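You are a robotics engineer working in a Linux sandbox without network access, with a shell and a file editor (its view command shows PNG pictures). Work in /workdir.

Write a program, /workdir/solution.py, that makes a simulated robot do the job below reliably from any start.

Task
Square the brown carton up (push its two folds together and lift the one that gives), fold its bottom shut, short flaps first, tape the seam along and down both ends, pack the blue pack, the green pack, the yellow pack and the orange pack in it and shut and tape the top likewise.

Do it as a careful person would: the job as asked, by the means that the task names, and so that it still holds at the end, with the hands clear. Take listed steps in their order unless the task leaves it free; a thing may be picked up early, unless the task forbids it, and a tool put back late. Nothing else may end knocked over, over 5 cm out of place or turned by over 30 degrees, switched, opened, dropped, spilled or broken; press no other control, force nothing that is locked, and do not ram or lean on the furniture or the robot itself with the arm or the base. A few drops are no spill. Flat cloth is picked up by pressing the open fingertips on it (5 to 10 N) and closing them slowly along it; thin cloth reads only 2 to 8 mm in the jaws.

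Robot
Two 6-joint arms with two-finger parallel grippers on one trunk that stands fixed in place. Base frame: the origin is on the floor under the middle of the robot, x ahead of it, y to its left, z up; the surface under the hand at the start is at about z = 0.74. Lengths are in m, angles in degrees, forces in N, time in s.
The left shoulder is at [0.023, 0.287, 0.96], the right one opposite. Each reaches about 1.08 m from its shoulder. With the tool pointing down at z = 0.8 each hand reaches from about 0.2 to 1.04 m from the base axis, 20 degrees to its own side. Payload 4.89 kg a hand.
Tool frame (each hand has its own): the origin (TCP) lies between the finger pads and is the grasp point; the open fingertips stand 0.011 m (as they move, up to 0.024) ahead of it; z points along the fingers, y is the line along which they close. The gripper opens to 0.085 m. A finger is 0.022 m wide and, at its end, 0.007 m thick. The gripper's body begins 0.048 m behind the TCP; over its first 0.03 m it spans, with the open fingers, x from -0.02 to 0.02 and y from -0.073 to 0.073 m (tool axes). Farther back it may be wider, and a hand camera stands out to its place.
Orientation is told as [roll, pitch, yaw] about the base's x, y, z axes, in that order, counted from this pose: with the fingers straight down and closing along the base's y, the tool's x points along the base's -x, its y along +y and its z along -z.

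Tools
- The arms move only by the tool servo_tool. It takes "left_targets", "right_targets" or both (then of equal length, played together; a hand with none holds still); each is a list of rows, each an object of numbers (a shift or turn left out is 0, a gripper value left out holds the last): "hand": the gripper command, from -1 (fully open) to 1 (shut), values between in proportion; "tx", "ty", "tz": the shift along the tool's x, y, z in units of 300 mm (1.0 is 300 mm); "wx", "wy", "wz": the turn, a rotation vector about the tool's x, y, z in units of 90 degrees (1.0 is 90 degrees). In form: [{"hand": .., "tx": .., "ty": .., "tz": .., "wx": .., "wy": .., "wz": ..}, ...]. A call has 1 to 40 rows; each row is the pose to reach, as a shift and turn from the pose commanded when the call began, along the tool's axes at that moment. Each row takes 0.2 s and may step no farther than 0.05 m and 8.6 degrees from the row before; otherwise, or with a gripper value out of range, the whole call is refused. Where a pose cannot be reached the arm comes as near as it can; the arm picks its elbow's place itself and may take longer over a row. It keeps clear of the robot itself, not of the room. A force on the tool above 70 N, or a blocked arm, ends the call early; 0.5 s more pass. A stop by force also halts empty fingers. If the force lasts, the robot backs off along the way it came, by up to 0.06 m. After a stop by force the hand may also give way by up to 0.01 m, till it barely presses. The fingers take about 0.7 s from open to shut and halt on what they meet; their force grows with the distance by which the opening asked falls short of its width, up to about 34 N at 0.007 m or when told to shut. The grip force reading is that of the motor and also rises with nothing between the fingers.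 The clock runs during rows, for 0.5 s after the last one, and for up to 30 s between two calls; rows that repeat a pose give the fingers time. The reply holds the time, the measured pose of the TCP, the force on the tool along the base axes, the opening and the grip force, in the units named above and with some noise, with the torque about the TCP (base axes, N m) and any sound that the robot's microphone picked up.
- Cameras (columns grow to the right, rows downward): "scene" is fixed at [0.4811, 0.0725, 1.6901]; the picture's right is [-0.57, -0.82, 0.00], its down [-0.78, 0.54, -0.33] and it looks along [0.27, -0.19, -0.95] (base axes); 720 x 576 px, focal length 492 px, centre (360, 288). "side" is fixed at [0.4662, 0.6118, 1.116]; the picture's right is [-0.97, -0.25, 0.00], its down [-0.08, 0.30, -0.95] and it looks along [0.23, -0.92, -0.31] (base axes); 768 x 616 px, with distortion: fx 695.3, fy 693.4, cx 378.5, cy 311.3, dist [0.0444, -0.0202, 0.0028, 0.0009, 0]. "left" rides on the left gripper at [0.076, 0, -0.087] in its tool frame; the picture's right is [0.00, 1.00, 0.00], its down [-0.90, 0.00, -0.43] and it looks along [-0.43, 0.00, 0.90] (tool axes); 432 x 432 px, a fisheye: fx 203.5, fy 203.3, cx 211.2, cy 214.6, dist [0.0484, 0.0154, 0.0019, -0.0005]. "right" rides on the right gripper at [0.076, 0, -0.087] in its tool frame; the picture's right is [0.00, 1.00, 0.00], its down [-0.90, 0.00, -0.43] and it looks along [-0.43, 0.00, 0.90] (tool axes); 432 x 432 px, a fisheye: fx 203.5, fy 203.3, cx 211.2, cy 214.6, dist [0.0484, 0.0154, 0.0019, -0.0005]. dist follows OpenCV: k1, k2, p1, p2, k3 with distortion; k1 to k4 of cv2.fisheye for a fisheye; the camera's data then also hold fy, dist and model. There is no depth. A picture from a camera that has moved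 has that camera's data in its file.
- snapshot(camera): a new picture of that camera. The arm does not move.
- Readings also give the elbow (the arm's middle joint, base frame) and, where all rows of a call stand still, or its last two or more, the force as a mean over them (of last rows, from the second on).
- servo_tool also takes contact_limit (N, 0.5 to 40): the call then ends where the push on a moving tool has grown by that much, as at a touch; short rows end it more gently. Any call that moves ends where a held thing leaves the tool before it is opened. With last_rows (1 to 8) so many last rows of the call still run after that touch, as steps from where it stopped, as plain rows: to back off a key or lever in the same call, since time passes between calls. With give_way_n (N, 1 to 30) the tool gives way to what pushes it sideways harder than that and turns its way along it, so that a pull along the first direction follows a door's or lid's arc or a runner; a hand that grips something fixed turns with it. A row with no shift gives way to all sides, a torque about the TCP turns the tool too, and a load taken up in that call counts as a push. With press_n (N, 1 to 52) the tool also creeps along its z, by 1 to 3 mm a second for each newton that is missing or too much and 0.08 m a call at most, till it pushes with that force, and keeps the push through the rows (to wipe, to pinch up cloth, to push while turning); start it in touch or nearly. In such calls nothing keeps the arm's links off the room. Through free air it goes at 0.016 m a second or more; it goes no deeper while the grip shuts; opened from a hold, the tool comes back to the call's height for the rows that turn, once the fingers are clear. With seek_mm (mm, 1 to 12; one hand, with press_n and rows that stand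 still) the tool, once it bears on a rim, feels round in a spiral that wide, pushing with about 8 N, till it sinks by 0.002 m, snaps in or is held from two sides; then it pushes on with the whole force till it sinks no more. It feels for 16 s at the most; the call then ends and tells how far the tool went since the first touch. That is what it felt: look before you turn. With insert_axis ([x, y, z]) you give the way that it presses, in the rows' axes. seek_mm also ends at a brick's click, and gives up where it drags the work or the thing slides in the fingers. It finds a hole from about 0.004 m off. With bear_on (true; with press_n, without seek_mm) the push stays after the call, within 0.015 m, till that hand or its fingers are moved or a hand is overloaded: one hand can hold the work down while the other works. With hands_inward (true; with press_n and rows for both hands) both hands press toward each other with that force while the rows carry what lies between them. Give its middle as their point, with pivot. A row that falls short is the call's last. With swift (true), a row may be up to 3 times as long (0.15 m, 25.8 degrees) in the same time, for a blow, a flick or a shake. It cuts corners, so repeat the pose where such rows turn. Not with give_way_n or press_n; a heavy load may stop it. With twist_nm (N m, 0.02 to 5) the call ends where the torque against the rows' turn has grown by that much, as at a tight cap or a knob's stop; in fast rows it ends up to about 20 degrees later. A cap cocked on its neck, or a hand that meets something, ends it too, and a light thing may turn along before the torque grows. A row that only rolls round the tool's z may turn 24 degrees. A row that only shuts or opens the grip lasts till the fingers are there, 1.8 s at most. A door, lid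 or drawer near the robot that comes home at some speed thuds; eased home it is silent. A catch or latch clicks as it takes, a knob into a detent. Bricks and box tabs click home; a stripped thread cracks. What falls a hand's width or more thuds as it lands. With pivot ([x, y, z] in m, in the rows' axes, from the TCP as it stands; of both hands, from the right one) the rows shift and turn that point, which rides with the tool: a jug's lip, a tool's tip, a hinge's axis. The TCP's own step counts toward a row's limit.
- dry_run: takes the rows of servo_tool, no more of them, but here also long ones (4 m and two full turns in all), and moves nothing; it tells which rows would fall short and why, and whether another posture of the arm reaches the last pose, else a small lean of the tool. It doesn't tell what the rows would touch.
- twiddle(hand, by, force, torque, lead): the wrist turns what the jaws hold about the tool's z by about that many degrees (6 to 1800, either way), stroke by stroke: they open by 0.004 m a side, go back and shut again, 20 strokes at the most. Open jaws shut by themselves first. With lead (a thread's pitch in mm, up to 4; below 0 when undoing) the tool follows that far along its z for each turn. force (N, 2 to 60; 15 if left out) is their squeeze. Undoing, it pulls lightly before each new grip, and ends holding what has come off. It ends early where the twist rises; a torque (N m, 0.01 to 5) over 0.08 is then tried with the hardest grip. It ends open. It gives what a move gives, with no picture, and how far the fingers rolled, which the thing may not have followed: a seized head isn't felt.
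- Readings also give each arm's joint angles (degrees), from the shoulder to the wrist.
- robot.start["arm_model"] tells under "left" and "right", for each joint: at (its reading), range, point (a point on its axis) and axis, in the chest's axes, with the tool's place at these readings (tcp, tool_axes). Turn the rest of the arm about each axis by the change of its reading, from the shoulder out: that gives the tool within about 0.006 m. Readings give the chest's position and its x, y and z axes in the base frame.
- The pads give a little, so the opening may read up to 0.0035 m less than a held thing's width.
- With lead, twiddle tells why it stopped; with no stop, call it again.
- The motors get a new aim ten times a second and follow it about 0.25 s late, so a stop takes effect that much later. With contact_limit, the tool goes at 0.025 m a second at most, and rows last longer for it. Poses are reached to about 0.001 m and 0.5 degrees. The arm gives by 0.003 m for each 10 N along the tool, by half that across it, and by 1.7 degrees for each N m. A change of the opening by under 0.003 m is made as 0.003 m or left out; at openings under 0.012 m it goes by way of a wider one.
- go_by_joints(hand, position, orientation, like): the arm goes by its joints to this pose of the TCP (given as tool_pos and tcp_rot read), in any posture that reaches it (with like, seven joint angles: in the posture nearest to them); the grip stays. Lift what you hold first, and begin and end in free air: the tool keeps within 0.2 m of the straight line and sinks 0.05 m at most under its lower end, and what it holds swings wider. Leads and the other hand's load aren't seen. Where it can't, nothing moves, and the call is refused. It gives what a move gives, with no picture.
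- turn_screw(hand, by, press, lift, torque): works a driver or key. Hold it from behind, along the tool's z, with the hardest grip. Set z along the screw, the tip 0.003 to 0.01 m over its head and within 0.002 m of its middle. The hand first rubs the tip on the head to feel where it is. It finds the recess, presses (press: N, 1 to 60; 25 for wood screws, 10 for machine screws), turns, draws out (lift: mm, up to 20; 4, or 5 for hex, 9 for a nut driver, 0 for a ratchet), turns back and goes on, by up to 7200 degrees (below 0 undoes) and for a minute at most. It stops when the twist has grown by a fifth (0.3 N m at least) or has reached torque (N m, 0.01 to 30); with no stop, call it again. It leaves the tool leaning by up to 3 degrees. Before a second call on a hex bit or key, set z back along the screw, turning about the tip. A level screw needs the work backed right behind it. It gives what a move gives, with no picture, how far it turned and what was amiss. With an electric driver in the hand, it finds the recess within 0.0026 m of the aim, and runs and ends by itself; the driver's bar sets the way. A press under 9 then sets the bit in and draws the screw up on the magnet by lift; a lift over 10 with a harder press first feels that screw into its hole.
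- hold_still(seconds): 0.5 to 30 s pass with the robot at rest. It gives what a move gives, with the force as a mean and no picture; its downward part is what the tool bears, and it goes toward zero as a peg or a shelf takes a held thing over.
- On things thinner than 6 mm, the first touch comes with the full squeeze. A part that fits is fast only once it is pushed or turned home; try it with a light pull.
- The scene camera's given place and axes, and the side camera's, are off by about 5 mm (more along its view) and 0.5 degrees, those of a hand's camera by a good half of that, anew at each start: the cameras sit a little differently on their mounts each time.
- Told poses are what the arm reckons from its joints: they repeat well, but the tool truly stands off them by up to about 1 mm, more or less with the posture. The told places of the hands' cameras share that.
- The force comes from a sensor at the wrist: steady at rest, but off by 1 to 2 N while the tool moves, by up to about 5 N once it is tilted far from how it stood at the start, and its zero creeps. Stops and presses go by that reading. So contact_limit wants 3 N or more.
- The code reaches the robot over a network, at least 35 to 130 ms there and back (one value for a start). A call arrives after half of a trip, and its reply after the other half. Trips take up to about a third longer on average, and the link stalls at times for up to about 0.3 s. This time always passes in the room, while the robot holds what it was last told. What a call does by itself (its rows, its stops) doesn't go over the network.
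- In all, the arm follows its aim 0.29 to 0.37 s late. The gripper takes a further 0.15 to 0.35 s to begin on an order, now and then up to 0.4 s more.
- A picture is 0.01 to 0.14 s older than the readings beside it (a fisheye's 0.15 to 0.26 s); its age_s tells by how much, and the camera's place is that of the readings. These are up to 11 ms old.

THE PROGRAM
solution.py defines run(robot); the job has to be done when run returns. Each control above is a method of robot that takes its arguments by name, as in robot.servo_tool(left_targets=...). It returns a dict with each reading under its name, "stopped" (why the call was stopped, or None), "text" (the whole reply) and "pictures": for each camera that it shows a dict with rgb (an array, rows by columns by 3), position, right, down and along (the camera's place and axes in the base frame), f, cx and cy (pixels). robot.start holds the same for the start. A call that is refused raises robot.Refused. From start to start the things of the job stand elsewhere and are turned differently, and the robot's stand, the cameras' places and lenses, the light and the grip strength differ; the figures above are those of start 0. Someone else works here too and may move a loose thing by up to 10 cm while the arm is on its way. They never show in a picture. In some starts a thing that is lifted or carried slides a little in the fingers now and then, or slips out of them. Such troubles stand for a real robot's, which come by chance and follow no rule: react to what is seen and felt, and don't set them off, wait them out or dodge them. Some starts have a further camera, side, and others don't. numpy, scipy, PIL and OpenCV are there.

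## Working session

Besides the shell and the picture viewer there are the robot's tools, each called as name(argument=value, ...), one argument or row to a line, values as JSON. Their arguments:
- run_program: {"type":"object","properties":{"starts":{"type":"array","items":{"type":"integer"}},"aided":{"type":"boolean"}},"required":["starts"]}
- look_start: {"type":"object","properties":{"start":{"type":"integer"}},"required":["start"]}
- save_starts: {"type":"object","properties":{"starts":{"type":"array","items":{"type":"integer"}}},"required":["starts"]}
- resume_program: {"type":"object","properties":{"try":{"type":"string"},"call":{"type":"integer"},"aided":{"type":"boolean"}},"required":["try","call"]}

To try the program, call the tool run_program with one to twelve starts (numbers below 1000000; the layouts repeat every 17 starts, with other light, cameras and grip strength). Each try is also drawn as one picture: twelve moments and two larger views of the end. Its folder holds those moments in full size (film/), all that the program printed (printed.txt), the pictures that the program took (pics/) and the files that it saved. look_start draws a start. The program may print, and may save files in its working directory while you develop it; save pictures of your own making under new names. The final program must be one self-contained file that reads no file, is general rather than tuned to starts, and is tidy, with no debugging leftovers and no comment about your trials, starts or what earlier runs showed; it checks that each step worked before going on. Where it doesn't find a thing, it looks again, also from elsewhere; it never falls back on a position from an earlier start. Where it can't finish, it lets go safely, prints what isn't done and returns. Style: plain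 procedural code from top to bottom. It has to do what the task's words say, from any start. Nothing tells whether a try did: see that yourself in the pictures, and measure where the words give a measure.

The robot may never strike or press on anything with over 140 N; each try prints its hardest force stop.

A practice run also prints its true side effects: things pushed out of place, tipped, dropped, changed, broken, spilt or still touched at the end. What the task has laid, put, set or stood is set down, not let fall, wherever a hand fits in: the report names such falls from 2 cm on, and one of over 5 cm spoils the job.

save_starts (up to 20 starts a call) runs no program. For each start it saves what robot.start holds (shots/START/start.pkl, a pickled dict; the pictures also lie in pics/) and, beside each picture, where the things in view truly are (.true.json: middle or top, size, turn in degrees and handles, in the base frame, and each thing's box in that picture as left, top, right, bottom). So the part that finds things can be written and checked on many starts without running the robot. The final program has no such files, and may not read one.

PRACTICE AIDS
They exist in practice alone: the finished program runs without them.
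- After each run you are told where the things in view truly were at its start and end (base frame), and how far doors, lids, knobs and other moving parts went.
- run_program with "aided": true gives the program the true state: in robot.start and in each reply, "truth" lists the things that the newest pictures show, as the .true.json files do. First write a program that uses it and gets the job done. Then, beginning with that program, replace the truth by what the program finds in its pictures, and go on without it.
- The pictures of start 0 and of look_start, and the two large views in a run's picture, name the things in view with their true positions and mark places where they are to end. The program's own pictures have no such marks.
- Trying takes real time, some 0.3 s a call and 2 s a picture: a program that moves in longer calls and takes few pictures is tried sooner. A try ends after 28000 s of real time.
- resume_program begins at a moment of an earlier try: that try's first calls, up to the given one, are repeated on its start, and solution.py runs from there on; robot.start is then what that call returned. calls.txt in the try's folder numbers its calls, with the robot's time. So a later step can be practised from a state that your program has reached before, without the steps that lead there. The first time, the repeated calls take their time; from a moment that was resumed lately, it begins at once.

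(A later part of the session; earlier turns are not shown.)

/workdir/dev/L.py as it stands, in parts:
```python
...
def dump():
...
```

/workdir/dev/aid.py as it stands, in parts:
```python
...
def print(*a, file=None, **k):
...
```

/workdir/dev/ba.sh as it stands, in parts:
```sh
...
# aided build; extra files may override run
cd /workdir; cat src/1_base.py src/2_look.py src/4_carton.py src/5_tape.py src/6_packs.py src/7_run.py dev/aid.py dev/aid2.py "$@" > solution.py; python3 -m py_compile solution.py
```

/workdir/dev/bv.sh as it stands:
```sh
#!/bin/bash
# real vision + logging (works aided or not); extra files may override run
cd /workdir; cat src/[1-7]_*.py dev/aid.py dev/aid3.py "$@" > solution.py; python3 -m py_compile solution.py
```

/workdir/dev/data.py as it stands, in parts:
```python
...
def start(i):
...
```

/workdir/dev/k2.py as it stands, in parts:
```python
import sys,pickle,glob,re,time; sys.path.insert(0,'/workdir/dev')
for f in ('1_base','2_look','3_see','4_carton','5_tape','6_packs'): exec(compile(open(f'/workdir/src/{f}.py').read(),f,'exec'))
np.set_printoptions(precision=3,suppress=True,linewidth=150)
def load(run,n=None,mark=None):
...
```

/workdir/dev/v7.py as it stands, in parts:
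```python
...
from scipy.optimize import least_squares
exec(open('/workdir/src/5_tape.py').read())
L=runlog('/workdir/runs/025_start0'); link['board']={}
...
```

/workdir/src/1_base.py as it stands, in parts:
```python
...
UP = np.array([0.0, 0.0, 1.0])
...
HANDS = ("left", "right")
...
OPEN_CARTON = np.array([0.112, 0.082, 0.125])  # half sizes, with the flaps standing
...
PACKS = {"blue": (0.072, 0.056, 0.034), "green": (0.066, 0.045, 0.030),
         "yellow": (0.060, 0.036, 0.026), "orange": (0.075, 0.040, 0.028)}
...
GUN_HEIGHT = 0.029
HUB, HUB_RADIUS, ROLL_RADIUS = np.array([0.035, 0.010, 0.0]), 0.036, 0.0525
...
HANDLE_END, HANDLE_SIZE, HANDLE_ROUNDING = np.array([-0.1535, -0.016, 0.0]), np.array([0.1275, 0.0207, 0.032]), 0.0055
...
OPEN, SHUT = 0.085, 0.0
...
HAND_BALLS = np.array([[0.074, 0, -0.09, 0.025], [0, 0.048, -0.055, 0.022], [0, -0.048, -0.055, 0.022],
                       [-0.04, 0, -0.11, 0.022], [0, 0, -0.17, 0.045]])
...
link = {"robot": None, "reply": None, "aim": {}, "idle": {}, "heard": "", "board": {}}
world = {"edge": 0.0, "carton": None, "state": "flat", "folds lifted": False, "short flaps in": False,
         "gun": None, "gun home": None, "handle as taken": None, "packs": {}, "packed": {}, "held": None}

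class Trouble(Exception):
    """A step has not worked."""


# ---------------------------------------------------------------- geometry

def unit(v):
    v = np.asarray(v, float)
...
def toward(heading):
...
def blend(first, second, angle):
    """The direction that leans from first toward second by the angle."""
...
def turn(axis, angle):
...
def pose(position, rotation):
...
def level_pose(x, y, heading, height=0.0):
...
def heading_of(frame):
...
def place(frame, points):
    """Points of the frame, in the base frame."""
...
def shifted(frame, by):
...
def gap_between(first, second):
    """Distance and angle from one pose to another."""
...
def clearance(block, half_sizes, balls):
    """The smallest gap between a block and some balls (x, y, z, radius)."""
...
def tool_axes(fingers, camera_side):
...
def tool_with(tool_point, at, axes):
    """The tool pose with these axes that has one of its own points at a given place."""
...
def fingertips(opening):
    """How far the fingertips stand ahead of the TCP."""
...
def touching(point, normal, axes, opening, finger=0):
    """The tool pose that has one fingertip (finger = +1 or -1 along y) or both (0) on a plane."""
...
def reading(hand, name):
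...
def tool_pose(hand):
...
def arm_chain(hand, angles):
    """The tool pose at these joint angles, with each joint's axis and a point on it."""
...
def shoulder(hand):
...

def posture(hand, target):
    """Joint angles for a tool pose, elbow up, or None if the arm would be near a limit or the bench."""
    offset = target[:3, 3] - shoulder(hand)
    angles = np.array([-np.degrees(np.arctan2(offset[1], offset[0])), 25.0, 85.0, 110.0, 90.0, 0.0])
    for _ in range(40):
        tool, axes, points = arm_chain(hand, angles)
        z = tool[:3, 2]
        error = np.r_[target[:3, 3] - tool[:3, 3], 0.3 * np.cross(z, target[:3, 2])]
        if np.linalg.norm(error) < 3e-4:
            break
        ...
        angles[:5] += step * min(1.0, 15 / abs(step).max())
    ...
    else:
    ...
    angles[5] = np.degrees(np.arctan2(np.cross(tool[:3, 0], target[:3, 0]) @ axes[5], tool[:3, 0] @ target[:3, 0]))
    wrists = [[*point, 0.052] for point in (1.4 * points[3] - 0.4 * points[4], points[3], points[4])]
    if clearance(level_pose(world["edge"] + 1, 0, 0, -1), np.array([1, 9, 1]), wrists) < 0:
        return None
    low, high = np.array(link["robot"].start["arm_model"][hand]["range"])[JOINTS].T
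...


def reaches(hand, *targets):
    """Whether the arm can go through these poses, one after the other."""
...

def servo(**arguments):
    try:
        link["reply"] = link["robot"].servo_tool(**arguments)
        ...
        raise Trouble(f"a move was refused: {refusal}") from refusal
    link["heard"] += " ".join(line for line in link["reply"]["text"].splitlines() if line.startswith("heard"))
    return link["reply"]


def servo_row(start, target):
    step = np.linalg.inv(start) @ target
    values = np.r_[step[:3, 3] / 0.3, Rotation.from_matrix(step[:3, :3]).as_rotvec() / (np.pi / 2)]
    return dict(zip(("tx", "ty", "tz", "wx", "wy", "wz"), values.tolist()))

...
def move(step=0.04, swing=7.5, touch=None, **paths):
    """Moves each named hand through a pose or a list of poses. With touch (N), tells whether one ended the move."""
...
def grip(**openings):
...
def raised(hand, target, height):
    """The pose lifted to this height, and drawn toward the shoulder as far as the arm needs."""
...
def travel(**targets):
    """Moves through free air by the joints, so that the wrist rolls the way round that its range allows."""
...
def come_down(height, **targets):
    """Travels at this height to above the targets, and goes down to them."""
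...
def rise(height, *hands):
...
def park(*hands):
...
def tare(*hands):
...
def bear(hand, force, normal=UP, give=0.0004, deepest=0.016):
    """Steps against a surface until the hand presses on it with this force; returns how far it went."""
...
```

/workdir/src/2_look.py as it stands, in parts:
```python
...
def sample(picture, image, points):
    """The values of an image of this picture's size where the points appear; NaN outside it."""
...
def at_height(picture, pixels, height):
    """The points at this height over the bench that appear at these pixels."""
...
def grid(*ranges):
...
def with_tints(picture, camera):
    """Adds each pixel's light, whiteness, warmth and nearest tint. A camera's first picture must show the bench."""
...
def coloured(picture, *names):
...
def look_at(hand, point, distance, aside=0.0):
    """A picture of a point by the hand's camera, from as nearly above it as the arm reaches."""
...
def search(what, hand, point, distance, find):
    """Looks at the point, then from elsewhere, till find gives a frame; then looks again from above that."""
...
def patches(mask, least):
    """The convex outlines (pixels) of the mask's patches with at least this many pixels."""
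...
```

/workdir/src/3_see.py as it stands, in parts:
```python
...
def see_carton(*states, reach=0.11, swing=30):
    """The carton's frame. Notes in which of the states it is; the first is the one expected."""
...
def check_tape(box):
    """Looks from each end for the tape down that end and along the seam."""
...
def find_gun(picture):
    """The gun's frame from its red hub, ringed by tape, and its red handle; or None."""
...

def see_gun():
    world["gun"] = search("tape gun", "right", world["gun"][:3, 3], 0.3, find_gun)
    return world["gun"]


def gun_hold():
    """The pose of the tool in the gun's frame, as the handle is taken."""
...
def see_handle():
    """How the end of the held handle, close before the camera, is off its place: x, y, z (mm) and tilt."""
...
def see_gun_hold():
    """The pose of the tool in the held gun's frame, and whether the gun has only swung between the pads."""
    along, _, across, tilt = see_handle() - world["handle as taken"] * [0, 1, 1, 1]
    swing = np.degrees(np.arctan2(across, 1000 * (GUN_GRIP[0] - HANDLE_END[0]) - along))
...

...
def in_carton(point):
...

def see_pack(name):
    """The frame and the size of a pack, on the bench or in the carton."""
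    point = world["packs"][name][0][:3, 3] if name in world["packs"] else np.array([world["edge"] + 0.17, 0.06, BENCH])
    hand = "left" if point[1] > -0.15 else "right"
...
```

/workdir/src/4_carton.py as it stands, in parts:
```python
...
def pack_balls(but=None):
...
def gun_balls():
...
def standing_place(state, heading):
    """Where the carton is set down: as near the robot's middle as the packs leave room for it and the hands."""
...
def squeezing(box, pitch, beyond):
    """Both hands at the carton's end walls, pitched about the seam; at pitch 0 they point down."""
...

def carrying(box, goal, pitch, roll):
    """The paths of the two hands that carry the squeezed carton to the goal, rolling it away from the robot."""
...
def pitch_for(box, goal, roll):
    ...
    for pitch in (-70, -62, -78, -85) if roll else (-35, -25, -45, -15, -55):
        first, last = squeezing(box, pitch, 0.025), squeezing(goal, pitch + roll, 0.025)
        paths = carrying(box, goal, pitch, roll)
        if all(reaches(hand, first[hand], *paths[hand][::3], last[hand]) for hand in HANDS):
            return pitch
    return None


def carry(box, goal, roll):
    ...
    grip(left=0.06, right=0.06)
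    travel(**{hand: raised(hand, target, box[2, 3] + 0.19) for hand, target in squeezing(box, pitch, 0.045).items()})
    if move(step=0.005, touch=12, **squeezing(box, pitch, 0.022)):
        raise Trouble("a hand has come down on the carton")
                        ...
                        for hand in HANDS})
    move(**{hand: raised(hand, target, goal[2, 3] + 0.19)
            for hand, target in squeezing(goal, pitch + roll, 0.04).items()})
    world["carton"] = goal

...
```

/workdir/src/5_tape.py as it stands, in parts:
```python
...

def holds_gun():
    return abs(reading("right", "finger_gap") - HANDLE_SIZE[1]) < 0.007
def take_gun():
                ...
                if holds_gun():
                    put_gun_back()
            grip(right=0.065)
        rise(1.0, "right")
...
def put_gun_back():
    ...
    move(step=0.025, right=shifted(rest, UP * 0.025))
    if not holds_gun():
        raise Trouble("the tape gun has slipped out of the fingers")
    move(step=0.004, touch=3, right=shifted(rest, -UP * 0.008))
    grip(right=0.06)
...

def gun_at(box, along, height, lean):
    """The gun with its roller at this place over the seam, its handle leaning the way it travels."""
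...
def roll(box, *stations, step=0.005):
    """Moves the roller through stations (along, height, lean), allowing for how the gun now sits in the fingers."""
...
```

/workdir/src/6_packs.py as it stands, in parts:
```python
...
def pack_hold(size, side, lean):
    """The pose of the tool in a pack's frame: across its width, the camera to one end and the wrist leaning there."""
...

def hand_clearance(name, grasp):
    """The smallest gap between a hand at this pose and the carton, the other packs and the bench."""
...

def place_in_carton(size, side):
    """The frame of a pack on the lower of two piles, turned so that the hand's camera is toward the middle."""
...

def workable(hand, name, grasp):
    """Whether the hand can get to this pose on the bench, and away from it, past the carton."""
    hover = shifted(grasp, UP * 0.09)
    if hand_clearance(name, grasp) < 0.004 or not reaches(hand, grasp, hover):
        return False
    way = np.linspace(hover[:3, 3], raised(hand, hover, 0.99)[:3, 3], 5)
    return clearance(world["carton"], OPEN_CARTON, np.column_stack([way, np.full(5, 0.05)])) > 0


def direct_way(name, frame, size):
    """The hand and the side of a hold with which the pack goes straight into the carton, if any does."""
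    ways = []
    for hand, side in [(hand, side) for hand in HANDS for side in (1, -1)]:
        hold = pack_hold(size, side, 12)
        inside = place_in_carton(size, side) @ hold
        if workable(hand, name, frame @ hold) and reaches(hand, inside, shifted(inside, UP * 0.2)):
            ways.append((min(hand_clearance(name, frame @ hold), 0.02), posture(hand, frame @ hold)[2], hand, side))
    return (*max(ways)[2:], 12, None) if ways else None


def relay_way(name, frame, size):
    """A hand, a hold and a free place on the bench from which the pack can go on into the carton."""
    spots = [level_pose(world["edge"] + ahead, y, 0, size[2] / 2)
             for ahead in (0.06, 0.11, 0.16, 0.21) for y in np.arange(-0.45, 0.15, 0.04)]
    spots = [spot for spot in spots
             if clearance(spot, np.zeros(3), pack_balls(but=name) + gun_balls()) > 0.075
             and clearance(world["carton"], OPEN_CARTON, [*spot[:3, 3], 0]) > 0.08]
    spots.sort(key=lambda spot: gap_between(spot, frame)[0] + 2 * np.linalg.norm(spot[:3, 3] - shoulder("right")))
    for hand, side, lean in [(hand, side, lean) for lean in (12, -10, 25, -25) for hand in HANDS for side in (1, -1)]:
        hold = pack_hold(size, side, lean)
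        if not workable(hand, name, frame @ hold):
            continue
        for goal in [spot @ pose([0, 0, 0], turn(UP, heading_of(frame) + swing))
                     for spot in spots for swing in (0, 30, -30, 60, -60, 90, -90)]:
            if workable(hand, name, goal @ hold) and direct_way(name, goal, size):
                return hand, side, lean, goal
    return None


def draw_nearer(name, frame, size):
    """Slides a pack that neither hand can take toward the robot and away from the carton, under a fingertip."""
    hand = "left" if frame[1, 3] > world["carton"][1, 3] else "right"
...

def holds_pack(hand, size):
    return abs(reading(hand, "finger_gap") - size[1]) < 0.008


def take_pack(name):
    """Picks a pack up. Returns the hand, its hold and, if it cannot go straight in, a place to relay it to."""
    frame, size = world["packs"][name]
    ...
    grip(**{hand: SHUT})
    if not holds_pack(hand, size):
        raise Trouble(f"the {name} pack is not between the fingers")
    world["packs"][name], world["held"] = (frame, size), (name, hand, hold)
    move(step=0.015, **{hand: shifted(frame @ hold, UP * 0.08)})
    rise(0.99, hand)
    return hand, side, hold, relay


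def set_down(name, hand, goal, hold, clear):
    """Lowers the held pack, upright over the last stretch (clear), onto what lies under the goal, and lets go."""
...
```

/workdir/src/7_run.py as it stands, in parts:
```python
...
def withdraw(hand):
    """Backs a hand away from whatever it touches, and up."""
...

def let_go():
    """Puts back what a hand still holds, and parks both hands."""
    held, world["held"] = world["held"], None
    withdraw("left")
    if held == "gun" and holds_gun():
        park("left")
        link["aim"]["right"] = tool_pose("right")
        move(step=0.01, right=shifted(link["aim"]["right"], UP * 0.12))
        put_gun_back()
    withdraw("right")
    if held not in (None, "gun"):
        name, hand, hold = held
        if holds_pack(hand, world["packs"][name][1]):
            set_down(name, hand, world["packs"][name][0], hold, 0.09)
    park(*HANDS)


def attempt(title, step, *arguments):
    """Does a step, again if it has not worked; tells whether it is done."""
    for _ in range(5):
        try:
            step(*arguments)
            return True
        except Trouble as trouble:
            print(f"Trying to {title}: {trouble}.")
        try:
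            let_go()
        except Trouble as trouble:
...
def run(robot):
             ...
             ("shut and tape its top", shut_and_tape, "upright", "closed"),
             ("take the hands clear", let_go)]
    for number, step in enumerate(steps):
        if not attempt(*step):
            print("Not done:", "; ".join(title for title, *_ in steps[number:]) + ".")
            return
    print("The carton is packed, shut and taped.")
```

```bash
cd /workdir && cp -r src /tmp/src_043 && python3 - <<'E'
import re
def sub(f,a,b,n=1):
    p='/workdir/src/'+f; s=open(p).read(); assert s.count(a)>=1,(f,a); assert n!=1 or s.count(a)==1,(f,a,s.count(a)); open(p,'w').write(s.replace(a,b))
# --- arm balls
sub('1_base.py','''def posture(hand, target):''','''def arm_balls(hand, angles):
    """Balls that cover the lower half of the forearm and the wrist's first two joints."""
    _, _, elbow, first, second, _ = arm_chain(hand, angles)[2]
    return [[*point, 0.052] for point in (*np.linspace(elbow, first, 5)[2:], 1.4 * first - 0.4 * second, second)]


def posture(hand, target):''')
sub('1_base.py','''    wrists = [[*point, 0.052] for point in (1.4 * points[3] - 0.4 * points[4], points[3], points[4])]
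    if clearance(level_pose(world["edge"] + 1, 0, 0, -1), np.array([1, 9, 1]), wrists) < 0:
''','''    if clearance(level_pose(world["edge"] + 1, 0, 0, -1), np.array([1, 9, 1]), arm_balls(hand, angles)) < 0:
''')
sub('6_packs.py','''    if hand_clearance(name, grasp) < 0.004 or not reaches(hand, grasp, hover):
        return False
    way = np.linspace(hover[:3, 3], raised(hand, hover, 0.99)[:3, 3], 5)
    return clearance(world["carton"], OPEN_CARTON, np.column_stack([way, np.full(5, 0.05)])) > 0
''','''    if hand_clearance(name, grasp) < 0.004 or not reaches(hand, grasp, hover):
        return False
    way = [[*point, 0.05] for point in np.linspace(hover[:3, 3], raised(hand, hover, 0.99)[:3, 3], 5)]
    return clearance(world["carton"], OPEN_CARTON, way + arm_balls(hand, posture(hand, grasp))) > 0
''')
sub('4_carton.py','''        first, last = squeezing(box, pitch, 0.025), squeezing(goal, pitch + roll, 0.025)
        paths = carrying(box, goal, pitch, roll)
        if all(reaches(hand, first[hand], *paths[hand][::3], last[hand]) for hand in HANDS):
            return pitch
''','''        first, last = squeezing(box, pitch, 0.025), squeezing(goal, pitch + roll, 0.025)
        paths = carrying(box, goal, pitch, roll)
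        if (all(reaches(hand, first[hand], *paths[hand][::3], last[hand]) for hand in HANDS)
                and all(reaches(hand, over_ends(box, pitch)[hand], first[hand]) for hand in HANDS)
                and all(reaches(hand, last[hand], over_ends(goal, pitch + roll)[hand]) for hand in HANDS)):
            return pitch
''')
sub('4_carton.py','''def carrying(box, goal, pitch, roll):''','''def over_ends(box, pitch):
    """Both hands in free air, on their way to or from the carton's end walls."""
    return {hand: raised(hand, target, box[2, 3] + 0.19) for hand, target in squeezing(box, pitch, 0.045).items()}


def carrying(box, goal, pitch, roll):''')
sub('4_carton.py','''    travel(**{hand: raised(hand, target, box[2, 3] + 0.19) for hand, target in squeezing(box, pitch, 0.045).items()})
''','''    travel(**over_ends(box, pitch))
''')
sub('4_carton.py','''    move(**{hand: raised(hand, target, goal[2, 3] + 0.19)
            for hand, target in squeezing(goal, pitch + roll, 0.04).items()})
''','''    move(**over_ends(goal, pitch + roll))
''')
E
cat > dev/k3.py <<'E'
"""offline packing plan over layouts, with random displacement of packs"""
exec(open('/workdir/dev/k2.py').read())
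import json,collections
EDGE=[.544,.638,.56,.61,.64,.592,.602,.70,.556,.51,.70,.55,.55,.552,.58,.596,.608]
def truth(s):
    T={}
    for f in glob.glob('/workdir/shots/%d/pics/*.true.json'%s):
        t=json.load(open(f)); t=t.get('things',t) if isinstance(t,dict) else t
        T.update({x['name']:x for x in t})
    return T
def setup(s):
    class R: start=pickle.load(open('/workdir/shots/%d/start.pkl'%s,'rb'))
    link['robot']=R; T=truth(s); g=T['red tape gun']
    world.update(edge=EDGE[s],gun=level_pose(*g['centre'][:2],g['yaw'],GUN_HEIGHT),packed={},state='upright',
                 packs={n:(level_pose(*T[n+' pack']['centre'][:2],T[n+' pack']['yaw'],PACKS[n][2]/2),PACKS[n]) for n in PACKS if n+' pack' in T})
    world['carton']=standing_place('upright',-45); return T
if __name__=='__main__':
  rng=np.random.default_rng(int(sys.argv[2]) if len(sys.argv)>2 else 0); C=collections.Counter()
  for rep in range(int(sys.argv[1])):
   for s in range(17):
    setup(s); o=[]
    if rep:
        n=rng.choice(list(world['packs'])); f,size=world['packs'][n]; ymax=max(p[0][1,3] for p in world['packs'].values())
        for _ in range(50):
            g=shifted(f,toward(rng.uniform(0,360))*rng.uniform(.05,.1))@pose([0,0,0],turn(UP,rng.uniform(-25,25)))
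            if clearance(g,np.array(size)/2,pack_balls(but=n))>0 and .04<g[0,3]-world['edge']<.42 and g[1,3]<ymax+.04 and clearance(world['carton'],OPEN_CARTON,[*g[:3,3],.04])>0: world['packs'][n]=g,size; break
    for n in list(world['packs']):
        f,size=world['packs'][n]; t=time.time(); w=direct_way(n,f,size); tag=''
        if w is None:
            w=relay_way(n,f,size)
            if w is None: tag='NONE(%.2f,%.2f,h%.0f)'%(f[0,3]-world['edge'],f[1,3],heading_of(f)); C['none']+=1
            else: tag='%s%d>(%.2f,%.2f)'%(w[0][0],w[2],w[3][0,3]-world['edge'],w[3][1,3]-world['carton'][1,3]); C['relay']+=1; w=direct_way(n,w[3],size)
        else: C['direct']+=1
        o.append(n[0]+':'+tag+(w[0][0].upper() if w else '')+('[%.0fs]'%(time.time()-t) if time.time()-t>2 else ''))
        world['packed'][n]=(place_in_carton(size,1),size); del world['packs'][n]
    if not rep or 'NONE' in ' '.join(o) or '[' in ' '.join(o): print(s,world['carton'][:2,3],' '.join(o))
  print(C)
E
python3 dev/k3.py 6
```

```text
0 [ 0.71 -0.2 ] b:R g:R y:R o:RTraceback (most recent call last):
  File "/workdir/dev/k3.py", line 21, in <module>
    setup(s); o=[]
    ~~~~~^^^
  File "/workdir/dev/k3.py", line 13, in setup
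    link['robot']=R; T=truth(s); g=T['red tape gun']
                                   ~^^^^^^^^^^^^^^^^
KeyError: 'red tape gun'
```

```bash
cd /workdir && ls shots | tr '\n' ' ' && python3 - <<'E'
import glob,json,pickle
out={}
for s in range(17):
    T={}
    for d in sorted(glob.glob('/workdir/runs/*_start%d'%s)):
        try: L=pickle.load(open(d+'/log.pkl','rb'))
        except Exception: continue
        for e in L:
            if e['n']<22:
                for k,v in e['truth'].items(): T.setdefault(k,v)
    for d in glob.glob('/workdir/shots/*'):
        if int(d.split('/')[-1])%17!=s: continue
        for f in glob.glob(d+'/pics/*.true.json'):
            t=json.load(open(f)); t=t.get('things',t) if isinstance(t,dict) else t
            for x in t: T.setdefault(x['name'],x)
    out[s]=T; print(s,[n for n in ('red tape gun','blue pack','green pack','yellow pack','orange pack') if n not in T])
pickle.dump(out,open('/workdir/dev/layouts.pkl','wb'))
E
python3 - <<'E'
p='/workdir/dev/k3.py'; s=open(p).read()
a=s.index('def truth'); b=s.index('def setup')
s=s[:a]+"def truth(s): return pickle.load(open('/workdir/dev/layouts.pkl','rb'))[s]\n"+s[b:]
s=s.replace("g=T['red tape gun']","g=T.get('red tape gun',{'centre':[EDGE[s]+.2,-.58],'yaw':0})")
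open(p,'w').write(s)
E
python3 dev/k3.py 6
```

```text
0 1 10 11 12 13 14 15 16 2 3 4 5 6 7 8 9 0 []
1 []
2 []
3 []
4 []
5 []
6 []
7 []
8 []
9 []
10 []
11 []
12 []
13 []
14 []
15 []
16 []
0 [ 0.71 -0.2 ] b:R g:R y:R o:R
1 [ 0.753 -0.185] b:R g:R y:l12>(0.06,0.21)R o:R
2 [ 0.71  -0.145] b:L g:L y:L o:R
3 [ 0.725 -0.1  ] b:L g:L y:L o:L
4 [ 0.755 -0.145] b:R g:l12>(0.06,0.21)R y:l12>(0.06,0.21)R o:l12>(0.06,0.21)R
5 [ 0.71 -0.11] b:L g:L y:L o:L
6 [ 0.717 -0.14 ] b:R g:L y:L o:R
7 [ 0.815 -0.18 ] b:R g:l-10>(0.06,0.21)R y:l12>(0.06,0.21)R o:NONE(0.30,0.00,h-66)
8 [ 0.71 -0.1 ] b:L g:L y:L o:L
9 [ 0.71 -0.18] b:R g:L y:R o:l12>(0.06,-0.11)R
10 [ 0.815 -0.31 ] b:R g:R y:R o:R
11 [ 0.71 -0.24] b:R g:R y:R o:R
12 [ 0.71  -0.275] b:R g:R y:R o:R
13 [ 0.71 -0.12] b:L g:L y:L o:L
14 [ 0.71 -0.1 ] b:L g:L y:L o:L
15 [ 0.711 -0.245] b:R g:R y:R o:l12>(0.06,0.23)R
16 [ 0.723 -0.16 ] b:R g:L y:l25>(0.06,0.23)R o:R
7 [ 0.815 -0.18 ] b:R g:l-10>(0.06,0.21)R y:l12>(0.06,0.21)R o:NONE(0.30,0.00,h-66)
11 [ 0.71 -0.24] b:R g:R y:R o:NONE(0.25,-0.13,h-178)
16 [ 0.723 -0.16 ] b:NONE(0.11,0.01,h-123) g:L y:l25>(0.06,0.23)R o:R
0 [ 0.71 -0.2 ] b:R g:R y:R o:NONE(0.38,0.01,h83)
4 [ 0.755 -0.145] b:NONE(0.12,0.03,h-6) g:l12>(0.06,0.21)R y:l12>(0.06,0.21)R o:l12>(0.06,0.21)R
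7 [ 0.815 -0.18 ] b:R g:l-10>(0.06,0.21)R y:l12>(0.06,0.21)R o:NONE(0.30,0.00,h-66)
7 [ 0.815 -0.18 ] b:R g:l-10>(0.06,0.21)R y:l12>(0.06,0.21)R o:NONE(0.30,0.00,h-66)
10 [ 0.815 -0.31 ] b:R g:NONE(0.27,-0.02,h-136) y:R o:R
14 [ 0.71 -0.1 ] b:L g:NONE(0.14,0.06,h-174) y:L o:L
1 [ 0.753 -0.185] b:NONE(0.06,-0.01,h-158) g:R y:l12>(0.06,0.21)R o:R
7 [ 0.815 -0.18 ] b:R g:l-10>(0.06,0.21)R y:l12>(0.06,0.21)R o:NONE(0.30,0.00,h-66)
7 [ 0.815 -0.18 ] b:R g:l-10>(0.06,0.21)R y:l12>(0.06,0.21)R o:NONE(0.32,0.05,h-42)
Counter({'direct': 338, 'relay': 57, 'none': 13})
```

```bash
cd /workdir && python3 - <<'E'
def sub(f,a,b,n=1):
    p='/workdir/src/'+f; s=open(p).read(); assert s.count(a)>=1,(f,a); assert n!=1 or s.count(a)==1,(f,a,s.count(a)); open(p,'w').write(s.replace(a,b))
# ---- slips are noticed in one place
sub('1_base.py','''    """A step has not worked."""
''','''    """A step has not worked."""


class Slip(Trouble):
    """What a hand held is no longer in it."""
''')
sub('1_base.py','''world = {"edge": 0.0, "carton"''','''world = {"edge": 0.0, "left": 0.0, "carton"''')
sub('1_base.py','''def servo(**arguments):
''','''def grips(hand, width):
    return abs(reading(hand, "finger_gap") - width) < 0.008


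def servo(**arguments):
''')
sub('1_base.py','''if line.startswith("heard"))
    return link["reply"]
''','''if line.startswith("heard"))
    held = world["held"]
    if held and not grips(held["hand"], held["width"]):
        world["held"] = None
        link["aim"].update({hand: tool_pose(hand) for hand in HANDS})
        raise Slip(f"the {held['name']} has slipped out of the fingers")
    return link["reply"]
''')
sub('3_see.py','''def see_gun():
    world["gun"] = search("tape gun", "right", world["gun"][:3, 3], 0.3, find_gun)
    return world["gun"]
''','''def find_tipped_gun(picture):
    """A frame at the hub of a gun that stands on its edge, from its handle and the tape in line with that; or None."""
    for hull in patches(coloured(picture, "red"), 60):
        outline = at_height(picture, hull, GUN_HEIGHT)[:, :2].astype(np.float32)
        middle, sides, angle = cv2.minAreaRect(outline)
        if not (0.1 < max(sides) < 0.17 and 0.02 < min(sides) < 0.06):
            continue
        for heading in angle + 90 * (sides[1] > sides[0]) + np.array([0, 180]):
            hub = level_pose(*middle, heading, ROLL_RADIUS) @ pose([0.12, 0, 0], turn([1, 0, 0], 90))
            top = place(hub, grid(np.linspace(-0.02, 0.02, 5), [0.04], np.linspace(-0.015, 0.015, 5)))
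            if np.mean(sample(picture, coloured(picture, "tape", "orange"), top) > 0.5) > 0.5:
                return hub
    return None


def see_gun():
    def find(picture):
        frame = find_gun(picture)
        return find_tipped_gun(picture) if frame is None and world["gun home"] is not None else frame

    world["gun"] = search("tape gun", "right", world["gun"][:3, 3], 0.3, find)
    return world["gun"]


def hub_shown(tipped, side):
    """How much of the red hub of a gun on its edge shows from one side."""
    picture = look_at("right", place(tipped, [0, 0, side * 0.2]), 0.3)
    face = place(tipped, grid(*[np.linspace(-0.035, 0.035, 15)] * 2, [side * GUN_HEIGHT]))
    return np.mean(sample(picture, coloured(picture, "red"), face) > 0.5)
''')
sub('3_see.py','''            see_pack(name)
''','''            see_pack(name)
    world["left"] = max(frame[1, 3] for frame, _ in world["packs"].values()) + 0.02
''')
p='/workdir/src/5_tape.py'; s=open(p).read()
a=s.index('def holds_gun'); b=s.index('def gun_at')
s=s[:a]+'''def lay_gun_flat(tipped):
    """Tips a gun that stands on its edge back onto its side plate, with a fingertip at the top of the roll."""
    side = max((1, -1), key=lambda side: hub_shown(tipped, side))
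    axes = tool_axes(blend(-UP, tipped[:3, 0], 20), -tipped[:3, 0])
    start, end = (tool_with([0, 0, fingertips(SHUT)], place(tipped, [0, 0.03, side * off]), axes) for off in (0.065, -0.02))
    grip(right=SHUT)
    come_down(1.0, right=shifted(start, UP * 0.09))
    move(step=0.005, touch=8, right=[start, end])
    rise(1.0, "right")


def lift_gun(grasp):
    """Grips the handle and lifts the gun; tells whether it sits well in the fingers. Notes where it belongs."""
    grip(right=0.065)
    come_down(1.0, right=shifted(grasp, UP * 0.06))
    if move(step=0.005, touch=8, right=grasp):
        return False
    grip(right=SHUT)
    handle = see_handle() if grips("right", HANDLE_SIZE[1]) else None
    if handle is None or abs(handle[:3]).max() > 10:
        grip(right=0.065)
        return False
    if world["gun home"] is None:
        world["gun home"] = world["gun"] @ pose([handle[0] / 1000, 0, 0], np.eye(3))
    world["held"] = {"name": "tape gun", "hand": "right", "width": HANDLE_SIZE[1], "handle": handle}
    move(step=0.01, right=shifted(grasp, UP * 0.03))
    rise(0.97, "right")
    return see_gun_hold()[1]


def put_gun_back():
    home = world["gun"] = world["gun home"]
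    travel(right=raised("right", home @ gun_hold(), 1.0))
    rest = home @ see_gun_hold()[0]
    move(step=0.025, right=shifted(rest, UP * 0.025))
    move(step=0.004, touch=3, right=shifted(rest, -UP * 0.008))
    world["held"] = None
    grip(right=0.06)
    rise(1.0, "right")


def take_gun():
    for _ in range(6):
        gun = see_gun()
        try:
            if gun[2, 2] < 0.5:
                lay_gun_flat(gun)
            elif lift_gun(gun @ gun_hold()):
                return
            elif world["held"]:
                put_gun_back()
        except Slip as slip:
            print(f"Picking the tape gun up: {slip}.")
        rise(1.0, "right")
    raise Trouble("the tape gun cannot be picked up")


def return_gun():
    """Sees to it that the gun lies where it was taken from."""
    if world["gun home"] is None:
        return
    for _ in range(3):
        if world["held"]:
            put_gun_back()
        distance, angle = gap_between(see_gun(), world["gun home"])
        if distance < 0.02 and angle < 10:
            world["gun home"] = None
            return
        take_gun()
    raise Trouble("the tape gun does not stay in its place")


'''+s[b:]
open(p,'w').write(s)
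sub('5_tape.py','''    if not holds_gun():
        raise Trouble("the tape gun has slipped out of the fingers")
''','')
sub('5_tape.py','''    put_gun_back()
    check_tape(''','''    attempt("put the tape gun back", return_gun)
    check_tape(''')
sub('3_see.py','world["handle as taken"]','world["held"]["handle"]')
sub('1_base.py',' "handle as taken": None,','')

sub('6_packs.py','''def holds_pack(hand, size):
    return abs(reading(hand, "finger_gap") - size[1]) < 0.008


''','')
sub('6_packs.py','''    if not holds_pack(hand, size):
        raise Trouble(f"the {name} pack is not between the fingers")
    world["packs"][name], world["held"] = (frame, size), (name, hand, hold)
''','''    if not grips(hand, size[1]):
        raise Trouble(f"the {name} pack is not between the fingers")
    world["packs"][name] = frame, size
    world["held"] = {"name": f"{name} pack", "hand": hand, "width": size[1], "pack": name, "hold": hold}
''')
sub('6_packs.py','''    return hand, side, hold, relay
''','''    return side, relay
''')
sub('6_packs.py','''Returns the hand, its hold and, if it cannot go straight in, a place to relay it to."""''','''Returns the side of the hold and, if it cannot go straight in, a place to relay it to."""''')
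p='/workdir/src/6_packs.py'; s=open(p).read()
a=s.index('def set_down')
s=s[:a]+'''def set_down(goal, clear):
    """Lowers the held pack, upright over the last stretch (clear), onto what lies under the goal, and lets go."""
    name, hand, hold = (world["held"][key] for key in ("pack", "hand", "hold"))
    size = world["packs"][name][1]
    travel(**{hand: raised(hand, goal @ hold, 0.99)})
    world["packs"][name] = goal, size
    move(step=0.02, **{hand: [shifted(goal @ hold, UP * above) for above in (clear, 0.03)]})
    move(step=0.004, touch=3, **{hand: shifted(goal @ hold, -UP * 0.015)})
    world["held"] = None
    grip(**{hand: size[1] + 0.012})
    move(step=0.02, **{hand: shifted(goal @ hold, UP * clear)})
    rise(0.99, hand)
    park(hand)


def pack_one(name):
    park(*HANDS)
    for _ in range(4):
        if in_carton(see_pack(name)[0][:3, 3]):
            world["packed"][name] = world["packs"].pop(name)
            return
        side, relay = take_pack(name)
        if relay is None:
            set_down(place_in_carton(world["packs"][name][1], side), 0.19)
        else:
            set_down(relay, 0.09)
    raise Trouble(f"the {name} pack is not in the carton")


'''
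open(p,'w').write(s)
sub('6_packs.py','''"pack": name, "hold": hold}''','''"pack": name, "hold": hold, "from": frame}''')
p='/workdir/src/7_run.py'; s=open(p).read()
a=s.index('def let_go'); b=s.index('def run')
s=s[:a]+'''def let_go():
    """Puts back what a hand still holds, and parks both hands."""
    withdraw("left")
    if world["held"] and "handle" in world["held"]:
        park("left")
        move(step=0.01, right=shifted(tool_pose("right"), UP * 0.12))
        put_gun_back()
    withdraw("right")
    if world["held"]:
        set_down(world["held"]["from"], 0.09)
    park(*HANDS)


def attempt(title, step, *arguments):
    """Does a step, again after letting go if it has not worked; tells whether it is done."""
    for tries in range(6):
        try:
            if tries:
                let_go()
            step(*arguments)
            return True
        except Trouble as trouble:
            print(f"Trying to {title}: {trouble}.")
    return False


'''+s[b:]
s=s.replace('''             ("take the hands clear", let_go)]
    for number, step in enumerate(steps):
        if not attempt(*step):
            print("Not done:", "; ".join(title for title, *_ in steps[number:]) + ".")
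            return
    print("The carton is packed, shut and taped.")''','''             ("put the tape gun back", return_gun)]
    while steps and attempt(*steps[0]):
        steps.pop(0)
    undone = [title for title, *_ in steps]
    if not attempt("take the hands clear", let_go):
        undone.append("take the hands clear")
    print(f"Not done: {'; '.join(undone)}." if undone else "The carton is packed, shut and taped.")''')
open(p,'w').write(s)
E
cat dev/vis.py | head -40; cat runs/043_start15/pics/231_right.json | head -c 600
```

```text
import sys,time; sys.path.insert(0,'/workdir/dev')
from data import *
for f in ('1_base','2_look','3_see'): exec(compile(open(f'/workdir/src/{f}.py').read(),f,'exec'))
src=open('/workdir/dev/aid.py').read(); exec(src[src.index('def true_carton'):])
np.set_printoptions(precision=1,suppress=True,linewidth=170)
EDGES = [0.544, 0.638, 0.56, 0.61, 0.64, 0.592, 0.602, 0.70, 0.556, 0.51, 0.70, 0.55, 0.55, 0.552, 0.58, 0.596, 0.608]
def err(F,G,mod=360):
    if F is None: return '   none        '
    d=(F-G)[:2,3]*1000; return '%5.1f %5.1f %5.1f'%(*d,(heading_of(F)-heading_of(G)+mod/2)%mod-mod/2)
from L import project as proj
PAL=np.array([(90,90,90),(190,160,120),(160,90,20),(255,0,0),(120,220,255),(0,0,255),(0,170,0),(255,140,0),(255,140,0),(255,255,0),(255,255,0)],np.uint8)
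def draw_block(im,p,F,spans,h,col,k=1):
    for e in BLOCK_EDGES:
        P=(e+(e==0)*np.linspace(-1,1,9)[:,None])@spans.T@F[:3,:3].T+[F[0,3],F[1,3],BENCH+h]
        cv2.polylines(im,[np.round((proj(p,P)+.5)*k-.5).astype(np.int32)],False,col,1)
    return im
def warm(p): return np.dstack([np.clip(110+p['warmth']*600,0,255).astype(np.uint8)]*3).copy()
{"position": [0.8011, -0.5506, 1.0672], "right": [0.1729, 0.9849, 0.0026], "down": [0.8909, -0.1576, 0.426], "along": [0.42, -0.0713, -0.9047], "f": 203.5, "cx": 211.2, "cy": 214.6, "fy": 203.3, "dist": [0.0484, 0.0154, 0.0019, -0.0005], "model": "fisheye", "age_s": 0.227}
```

```bash
cd /workdir && python3 - <<'E'
def sub(f,a,b,n=1):
    p='/workdir/src/'+f; s=open(p).read(); assert s.count(a)>=1,(f,a); assert n!=1 or s.count(a)==1,(f,a,s.count(a)); open(p,'w').write(s.replace(a,b))
sub('5_tape.py','''    move(step=0.005, touch=8, right=[start, end])
    rise(1.0, "right")
''','''    move(step=0.005, touch=8, right=[start, end])
''')
p='/workdir/src/6_packs.py'; s=open(p).read()
a=s.index('def hand_clearance'); b=s.index('def place_in_carton')
s=s[:a]+'''def arm_clearance(hand, name, grasp):
    """The smallest gap between an arm at this pose and the carton, the other packs and the bench; -1 out of reach."""
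    balls = np.column_stack([place(grasp, HAND_BALLS[:, :3]), HAND_BALLS[:, 3]])
    blocks = [(frame, np.array(size) / 2) for other, (frame, size) in world["packs"].items() if other != name]
    blocks += [(world["carton"], OPEN_CARTON), (level_pose(0, 0, 0), np.array([9, 9, 0]))]
    angles = posture(hand, grasp)
    if angles is None:
        return -1.0
    return min(clearance(block, half, np.vstack([balls, arm_balls(hand, angles)])) for block, half in blocks)


'''+s[b:]
a=s.index('def workable'); b=s.index('def take_pack')
s=s[:a]+'''def workable(hand, name, grasp):
    """Whether the hand can get to this pose on the bench, and away from it, past the carton."""
    hover = shifted(grasp, UP * 0.09)
    if arm_clearance(hand, name, grasp) < 0.004 or arm_clearance(hand, name, hover) < 0.004:
        return False
    way = [[*point, 0.05] for point in np.linspace(hover[:3, 3], raised(hand, hover, 0.99)[:3, 3], 5)]
    return clearance(world["carton"], OPEN_CARTON, way) > 0


def direct_way(name, frame, size):
    """The hand and the side of a hold with which the pack goes straight into the carton, if any does."""
    ways = []
    for hand, side in [(hand, side) for hand in HANDS for side in (1, -1)]:
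        hold = pack_hold(size, side, 12)
        grasp, inside = frame @ hold, place_in_carton(size, side) @ hold
        if workable(hand, name, grasp) and reaches(hand, inside, shifted(inside, UP * 0.2)):
            ways.append((min(arm_clearance(hand, name, grasp), 0.02), posture(hand, grasp)[2], hand, side))
    return (*max(ways)[2:], 12, None) if ways else None


def free_for_pack(name, point, room):
    """Whether a pack at this point is well on the bench, this far from the other things."""
    return (point[0] > world["edge"] + 0.05 and point[1] < world["left"]
            and clearance(pose(point, np.eye(3)), np.zeros(3), pack_balls(but=name) + gun_balls()) > room
            and clearance(world["carton"], OPEN_CARTON, [*point, 0]) > room)


def relay_way(name, frame, size):
    """A hand, a hold and a free place on the bench from which the pack can go on into the carton."""
    spots = grid(world["edge"] + np.arange(0.06, 0.22, 0.05), np.arange(-0.45, 0.25, 0.03), [frame[2, 3]]).reshape(-1, 3)
    spots = sorted((spot for spot in spots if free_for_pack(name, spot, 0.075)),
                   key=lambda spot: np.linalg.norm(spot - frame[:3, 3]) + 2 * np.linalg.norm(spot - shoulder("right")))
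    for hand, side, lean in [(hand, side, lean) for lean in (12, -10, 25, -25, 38, -38)
                             for hand in HANDS for side in (1, -1)]:
        hold = pack_hold(size, side, lean)
        if not workable(hand, name, frame @ hold):
            continue
        for spot in [spot for spot in spots if hand == "right" or spot[1] > world["carton"][1, 3]]:
            for goal in [pose(spot, turn(UP, heading_of(frame) + swing)) for swing in (0, 30, -30, 60, -60, 90, -90)]:
                if workable(hand, name, goal @ hold) and direct_way(name, goal, size):
                    return hand, side, lean, goal
    return None


def slide_way(name, frame, size):
    """A hand, its pose with a fingertip on the pack, and a slide that brings the pack to a better place."""
    centre = frame[:3, 3]

    def merit(slide):
        way = [[*(centre + slide * share), size[0] / 2] for share in (0.4, 0.7, 1.0)]
        others = min(clearance(shifted(frame, slide * share), np.array(size) / 2, pack_balls(but=name)) for share in (0.5, 1))
        return (2 * min(clearance(world["carton"], OPEN_CARTON, way), 0.0) + 2 * min(others, 0.0)
                + min(clearance(world["carton"], OPEN_CARTON, way[-1]), 0.06)
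                - 0.5 * max(0.9, np.linalg.norm(centre + slide - shoulder("left")))
                - (not free_for_pack(name, centre + slide, 0.03)))

    slide = max((toward(heading) * length for heading in range(0, 360, 15) for length in (0.05, 0.08, 0.11)), key=merit)
    top = centre + UP * size[2] / 2
    touches = [(hand, touching(top, UP, tool_axes(toward(heading) * lean - UP, -toward(heading)), SHUT))
               for lean in (0.3, 0.6, 0.9) for hand in HANDS for heading in range(-120, 121, 30)]

    def room(touch):
        hand, on = touch
        path = shifted(on, UP * 0.02 - on[:3, 2] * 0.15), on, shifted(on, slide)
        return min(0.015, *[arm_clearance(hand, name, stop) for stop in path])

    return *max(touches, key=room), slide


def slide_pack(name, frame, size):
    """Slides a pack that neither hand can take, under a fingertip."""
    hand, on, slide = slide_way(name, frame, size)
    back = UP * 0.02 - on[:3, 2] * 0.15
    grip(**{hand: SHUT})
    come_down(0.99, **{hand: shifted(on, back)})
    move(step=0.015, **{hand: shifted(on, UP * 0.015)})
    tare(hand)
    move(step=0.004, **{hand: on})
    bear(hand, 5)
    move(step=0.008, **{hand: shifted(link["aim"][hand], slide)})
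    move(step=0.02, **{hand: [shifted(on, slide + UP * 0.02), shifted(on, slide + back)]})
    world["packs"][name] = shifted(frame, slide), size
    rise(0.99, hand)
    park(hand)


'''+s[b:]
s=s.replace('''            draw_nearer(name, frame, size)
''','''            slide_pack(name, frame, size)
            see_carton("upright", reach=0.05, swing=15)
            park("right")
''')
open(p,'w').write(s)
p='/workdir/dev/k3.py'; s=open(p).read()
s=s.replace("    world['carton']=standing_place('upright',-45); return T","    world['left']=max(p[0][1,3] for p in world['packs'].values())+.02\n    world['carton']=standing_place('upright',-45); return T")
s=s.replace("""            if w is None: tag='NONE(%.2f,%.2f,h%.0f)'%(f[0,3]-world['edge'],f[1,3],heading_of(f)); C['none']+=1
""","""            if w is None:
                tag='NONE(%.2f,%.2f,h%.0f)'%(f[0,3]-world['edge'],f[1,3],heading_of(f)); C['none']+=1
                for k in range(3):
                    h,on,sl=slide_way(n,f,size); tag+=' slide %s %s room %.3f'%(h[0],sl[:2].round(2),min(arm_clearance(h,n,on),arm_clearance(h,n,shifted(on,sl)))); f=shifted(f,sl)
                    w=direct_way(n,f,size) or relay_way(n,f,size)
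                    if w: break
                else: tag+=' FAIL'; C['fail']+=1
""")
open(p,'w').write(s)
E
time python3 dev/k3.py 12
```

```text
0 [ 0.71 -0.2 ] b:R g:R y:R o:R
1 [ 0.753 -0.185] b:R g:R y:l12>(0.06,0.21)R o:R
2 [ 0.71  -0.145] b:L g:L y:L o:R
3 [ 0.725 -0.1  ] b:L g:L y:L o:L
4 [ 0.755 -0.145] b:R g:l12>(0.06,0.20)R y:l12>(0.06,0.20)R o:l12>(0.06,0.20)R
5 [ 0.71 -0.11] b:L g:L y:L o:L
6 [ 0.717 -0.14 ] b:L g:L y:L o:R
7 [ 0.815 -0.18 ] b:R g:l-10>(0.06,0.21)R y:l12>(0.06,0.21)R o:NONE(0.30,0.00,h-66) slide l [-0.1   0.05] room 0.068L[2s]
8 [ 0.71 -0.1 ] b:L g:L y:L o:L
9 [ 0.71 -0.18] b:R g:L y:R o:l12>(0.06,0.15)R
10 [ 0.815 -0.31 ] b:R g:R y:R o:R
11 [ 0.71 -0.24] b:R g:R y:R o:R
12 [ 0.71  -0.275] b:R g:R y:R o:R
13 [ 0.71 -0.12] b:L g:L y:L o:L
14 [ 0.71 -0.1 ] b:L g:L y:L o:L
15 [ 0.711 -0.245] b:R g:R y:R o:l12>(0.06,0.21)R
16 [ 0.723 -0.16 ] b:R g:L y:l25>(0.06,0.22)R o:R
7 [ 0.815 -0.18 ] b:R g:l-10>(0.06,0.21)R y:l12>(0.06,0.21)R o:NONE(0.30,0.00,h-66) slide l [-0.1   0.05] room 0.068L
11 [ 0.71 -0.24] b:R g:R y:R o:NONE(0.25,-0.13,h-178) slide l [0.   0.11] room 0.018R
16 [ 0.723 -0.16 ] b:NONE(0.11,0.01,h-123) slide l [0.11 0.  ] room 0.019L g:L y:l25>(0.06,0.22)R o:R
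0 [ 0.71 -0.2 ] b:R g:R y:R o:NONE(0.38,0.01,h83) slide l [-0.05  0.1 ] room 0.084L
4 [ 0.755 -0.145] b:NONE(0.12,0.03,h-6) slide l [0.08 0.  ] room 0.021R g:l12>(0.06,0.20)R y:l12>(0.06,0.20)R o:l12>(0.06,0.20)R
7 [ 0.815 -0.18 ] b:R g:l-10>(0.06,0.21)R y:l12>(0.06,0.21)R o:NONE(0.30,0.00,h-66) slide l [-0.1   0.05] room 0.068L
7 [ 0.815 -0.18 ] b:R g:l-10>(0.06,0.21)R y:l12>(0.06,0.21)R o:NONE(0.30,0.00,h-66) slide l [-0.1   0.05] room 0.068L
10 [ 0.815 -0.31 ] b:R g:NONE(0.27,-0.02,h-136) slide l [-0.1  -0.06] room 0.046R y:R o:R
14 [ 0.71 -0.1 ] b:L g:NONE(0.14,0.06,h-174) slide l [0.08 0.  ] room 0.018L y:L o:L
1 [ 0.753 -0.185] b:NONE(0.06,-0.01,h-158) slide l [0.08 0.08] room 0.029R g:R y:l12>(0.06,0.21)R o:R
7 [ 0.815 -0.18 ] b:R g:l-10>(0.06,0.21)R y:l12>(0.06,0.21)R o:NONE(0.30,0.00,h-66) slide l [-0.1   0.05] room 0.068L[3s]
10 [ 0.815 -0.31 ] b:NONE(0.16,-0.13,h7) slide l [-0.11  0.03] room 0.048R g:R y:R o:R
7 [ 0.815 -0.18 ] b:R g:l25>(0.06,0.21)R y:l12>(0.06,0.21)R o:NONE(0.30,0.00,h-66) slide l [-0.1   0.05] room 0.068L[2s]
7 [ 0.815 -0.18 ] b:R g:l-10>(0.06,0.21)R y:l12>(0.06,0.21)R o:NONE(0.36,0.04,h-57) slide l [-0.11  0.03] room -1.000L
10 [ 0.815 -0.31 ] b:R g:NONE(0.28,-0.16,h-134) slide r [-0.1   0.05] room 0.037R y:R o:R
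7 [ 0.815 -0.18 ] b:R g:l-10>(0.06,0.21)R y:l12>(0.06,0.21)R o:NONE(0.30,0.00,h-66) slide l [-0.1   0.05] room 0.068L
10 [ 0.815 -0.31 ] b:R g:NONE(0.18,-0.16,h-177) slide l [-0.08  0.08] room 0.025R y:R o:R
7 [ 0.815 -0.18 ] b:R g:r-10>(0.06,-0.18)R y:l12>(0.06,0.21)R o:NONE(0.30,0.00,h-66) slide l [-0.1   0.05] room 0.068L
5 [ 0.71 -0.11] b:NONE(0.39,0.04,h-141) slide l [-0.11  0.03] room 0.049L g:L y:L o:L
7 [ 0.815 -0.18 ] b:R g:l-10>(0.06,0.21)R y:NONE(0.30,0.15,h-90) slide l [-0.11 -0.03] room 0.082L o:NONE(0.30,0.00,h-66) slide l [-0.1   0.05] room 0.068L
5 [ 0.71 -0.11] b:NONE(0.39,0.09,h-143) slide l [-0.11  0.  ] room 0.062L g:L y:L o:L
7 [ 0.815 -0.18 ] b:l12>(0.06,0.27)R g:l-10>(0.06,0.21)R y:l12>(0.06,0.21)R o:NONE(0.30,0.00,h-66) slide l [-0.1   0.05] room 0.068L[3s]
12 [ 0.71  -0.275] b:R g:NONE(0.18,-0.12,h97) slide l [0.04 0.04] room 0.022R y:R o:R
16 [ 0.723 -0.16 ] b:R g:L y:NONE(0.37,0.15,h51) slide l [-0.1   0.05] room 0.070L[3s] o:R
Counter({'direct': 676, 'relay': 114, 'none': 26})
real	1m54.942s
user	1m54.619s
sys	0m0.384s
```

```bash
cd /workdir && sed -i 's/for lean in (0.3, 0.6, 0.9) for hand in HANDS/for lean in (0.3, 0.6, 0.9, 1.4) for hand in HANDS/' src/6_packs.py && cat >> dev/k2.py <<'E'
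import json
def pic(f):
    p=json.load(open(f[:-4]+'.json')); p['rgb']=cv2.imread(f)[...,::-1].copy()
    for k in ('position','right','down','along'): p[k]=np.array(p[k])
    cam=f[:-4].split('_')[-1]; return with_tints(p,cam)
E
cat > /tmp/t.py <<'E'
exec(open('/workdir/dev/k2.py').read())
d=load('043_start15',194)
for n in ('016_right','119_right','231_right','233_right','235_scene','237_right','239_right','241_right'):
    p=pic(d+'/pics/%s.png'%n); F=find_tipped_gun(p); G=find_gun(p)
    o=[]
    if F is not None:
        for side in (1,-1):
            face = place(F, grid(*[np.linspace(-0.035, 0.035, 15)] * 2, [side * GUN_HEIGHT])); o.append(round(np.mean(sample(p, coloured(p, "red"), face) > 0.5),2))
        o.append(place(np.linalg.inv(F),p['position']))
    print(n,G is not None,None if F is None else (F[:3,3],round(heading_of(F))),o)
print('true hub', np.array([.855,-.611,0])+toward(33)*.035)
E
python3 /tmp/t.py
```

```text
016_right True None []
119_right True None []
231_right False (array([ 0.889, -0.599,  0.792]), 30) [np.float64(0.0), np.float64(0.07), array([-0.051,  0.275, -0.086])]
233_right False (array([ 0.886, -0.597,  0.792]), 29) [np.float64(0.0), np.float64(0.15), array([ 0.005,  0.325, -0.184])]
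235_scene False (array([ 0.889, -0.6  ,  0.792]), 29) [np.float64(0.01), np.float64(0.14), array([ 0.042,  0.963, -0.715])]
237_right False (array([ 0.885, -0.593,  0.792]), 33) [np.float64(0.0), np.float64(0.0), array([-0.141,  0.316, -0.025])]
239_right False (array([ 0.884, -0.594,  0.792]), 31) [np.float64(0.0), np.float64(0.06), array([-0.151,  0.324, -0.143])]
241_right False (array([ 0.886, -0.598,  0.792]), 31) [np.float64(0.0), np.float64(0.0), array([-0.036,  0.345, -0.086])]
true hub [ 0.884 -0.592  0.   ]
```

```bash
cd /workdir && cat > dev/x1.py <<'E'
def experiment():
    world["gun"] = world["gun home"]
    print(attempt("put the tape gun back", return_gun))
E
dev/bv.sh dev/x1.py && python3 dev/res2.py 043_start15 165 && sed -i 's/DEV\["n"\] = 165/DEV["n"] = 163/' solution.py; cp solution.py /tmp/x.py
```

```text
(no output)
```

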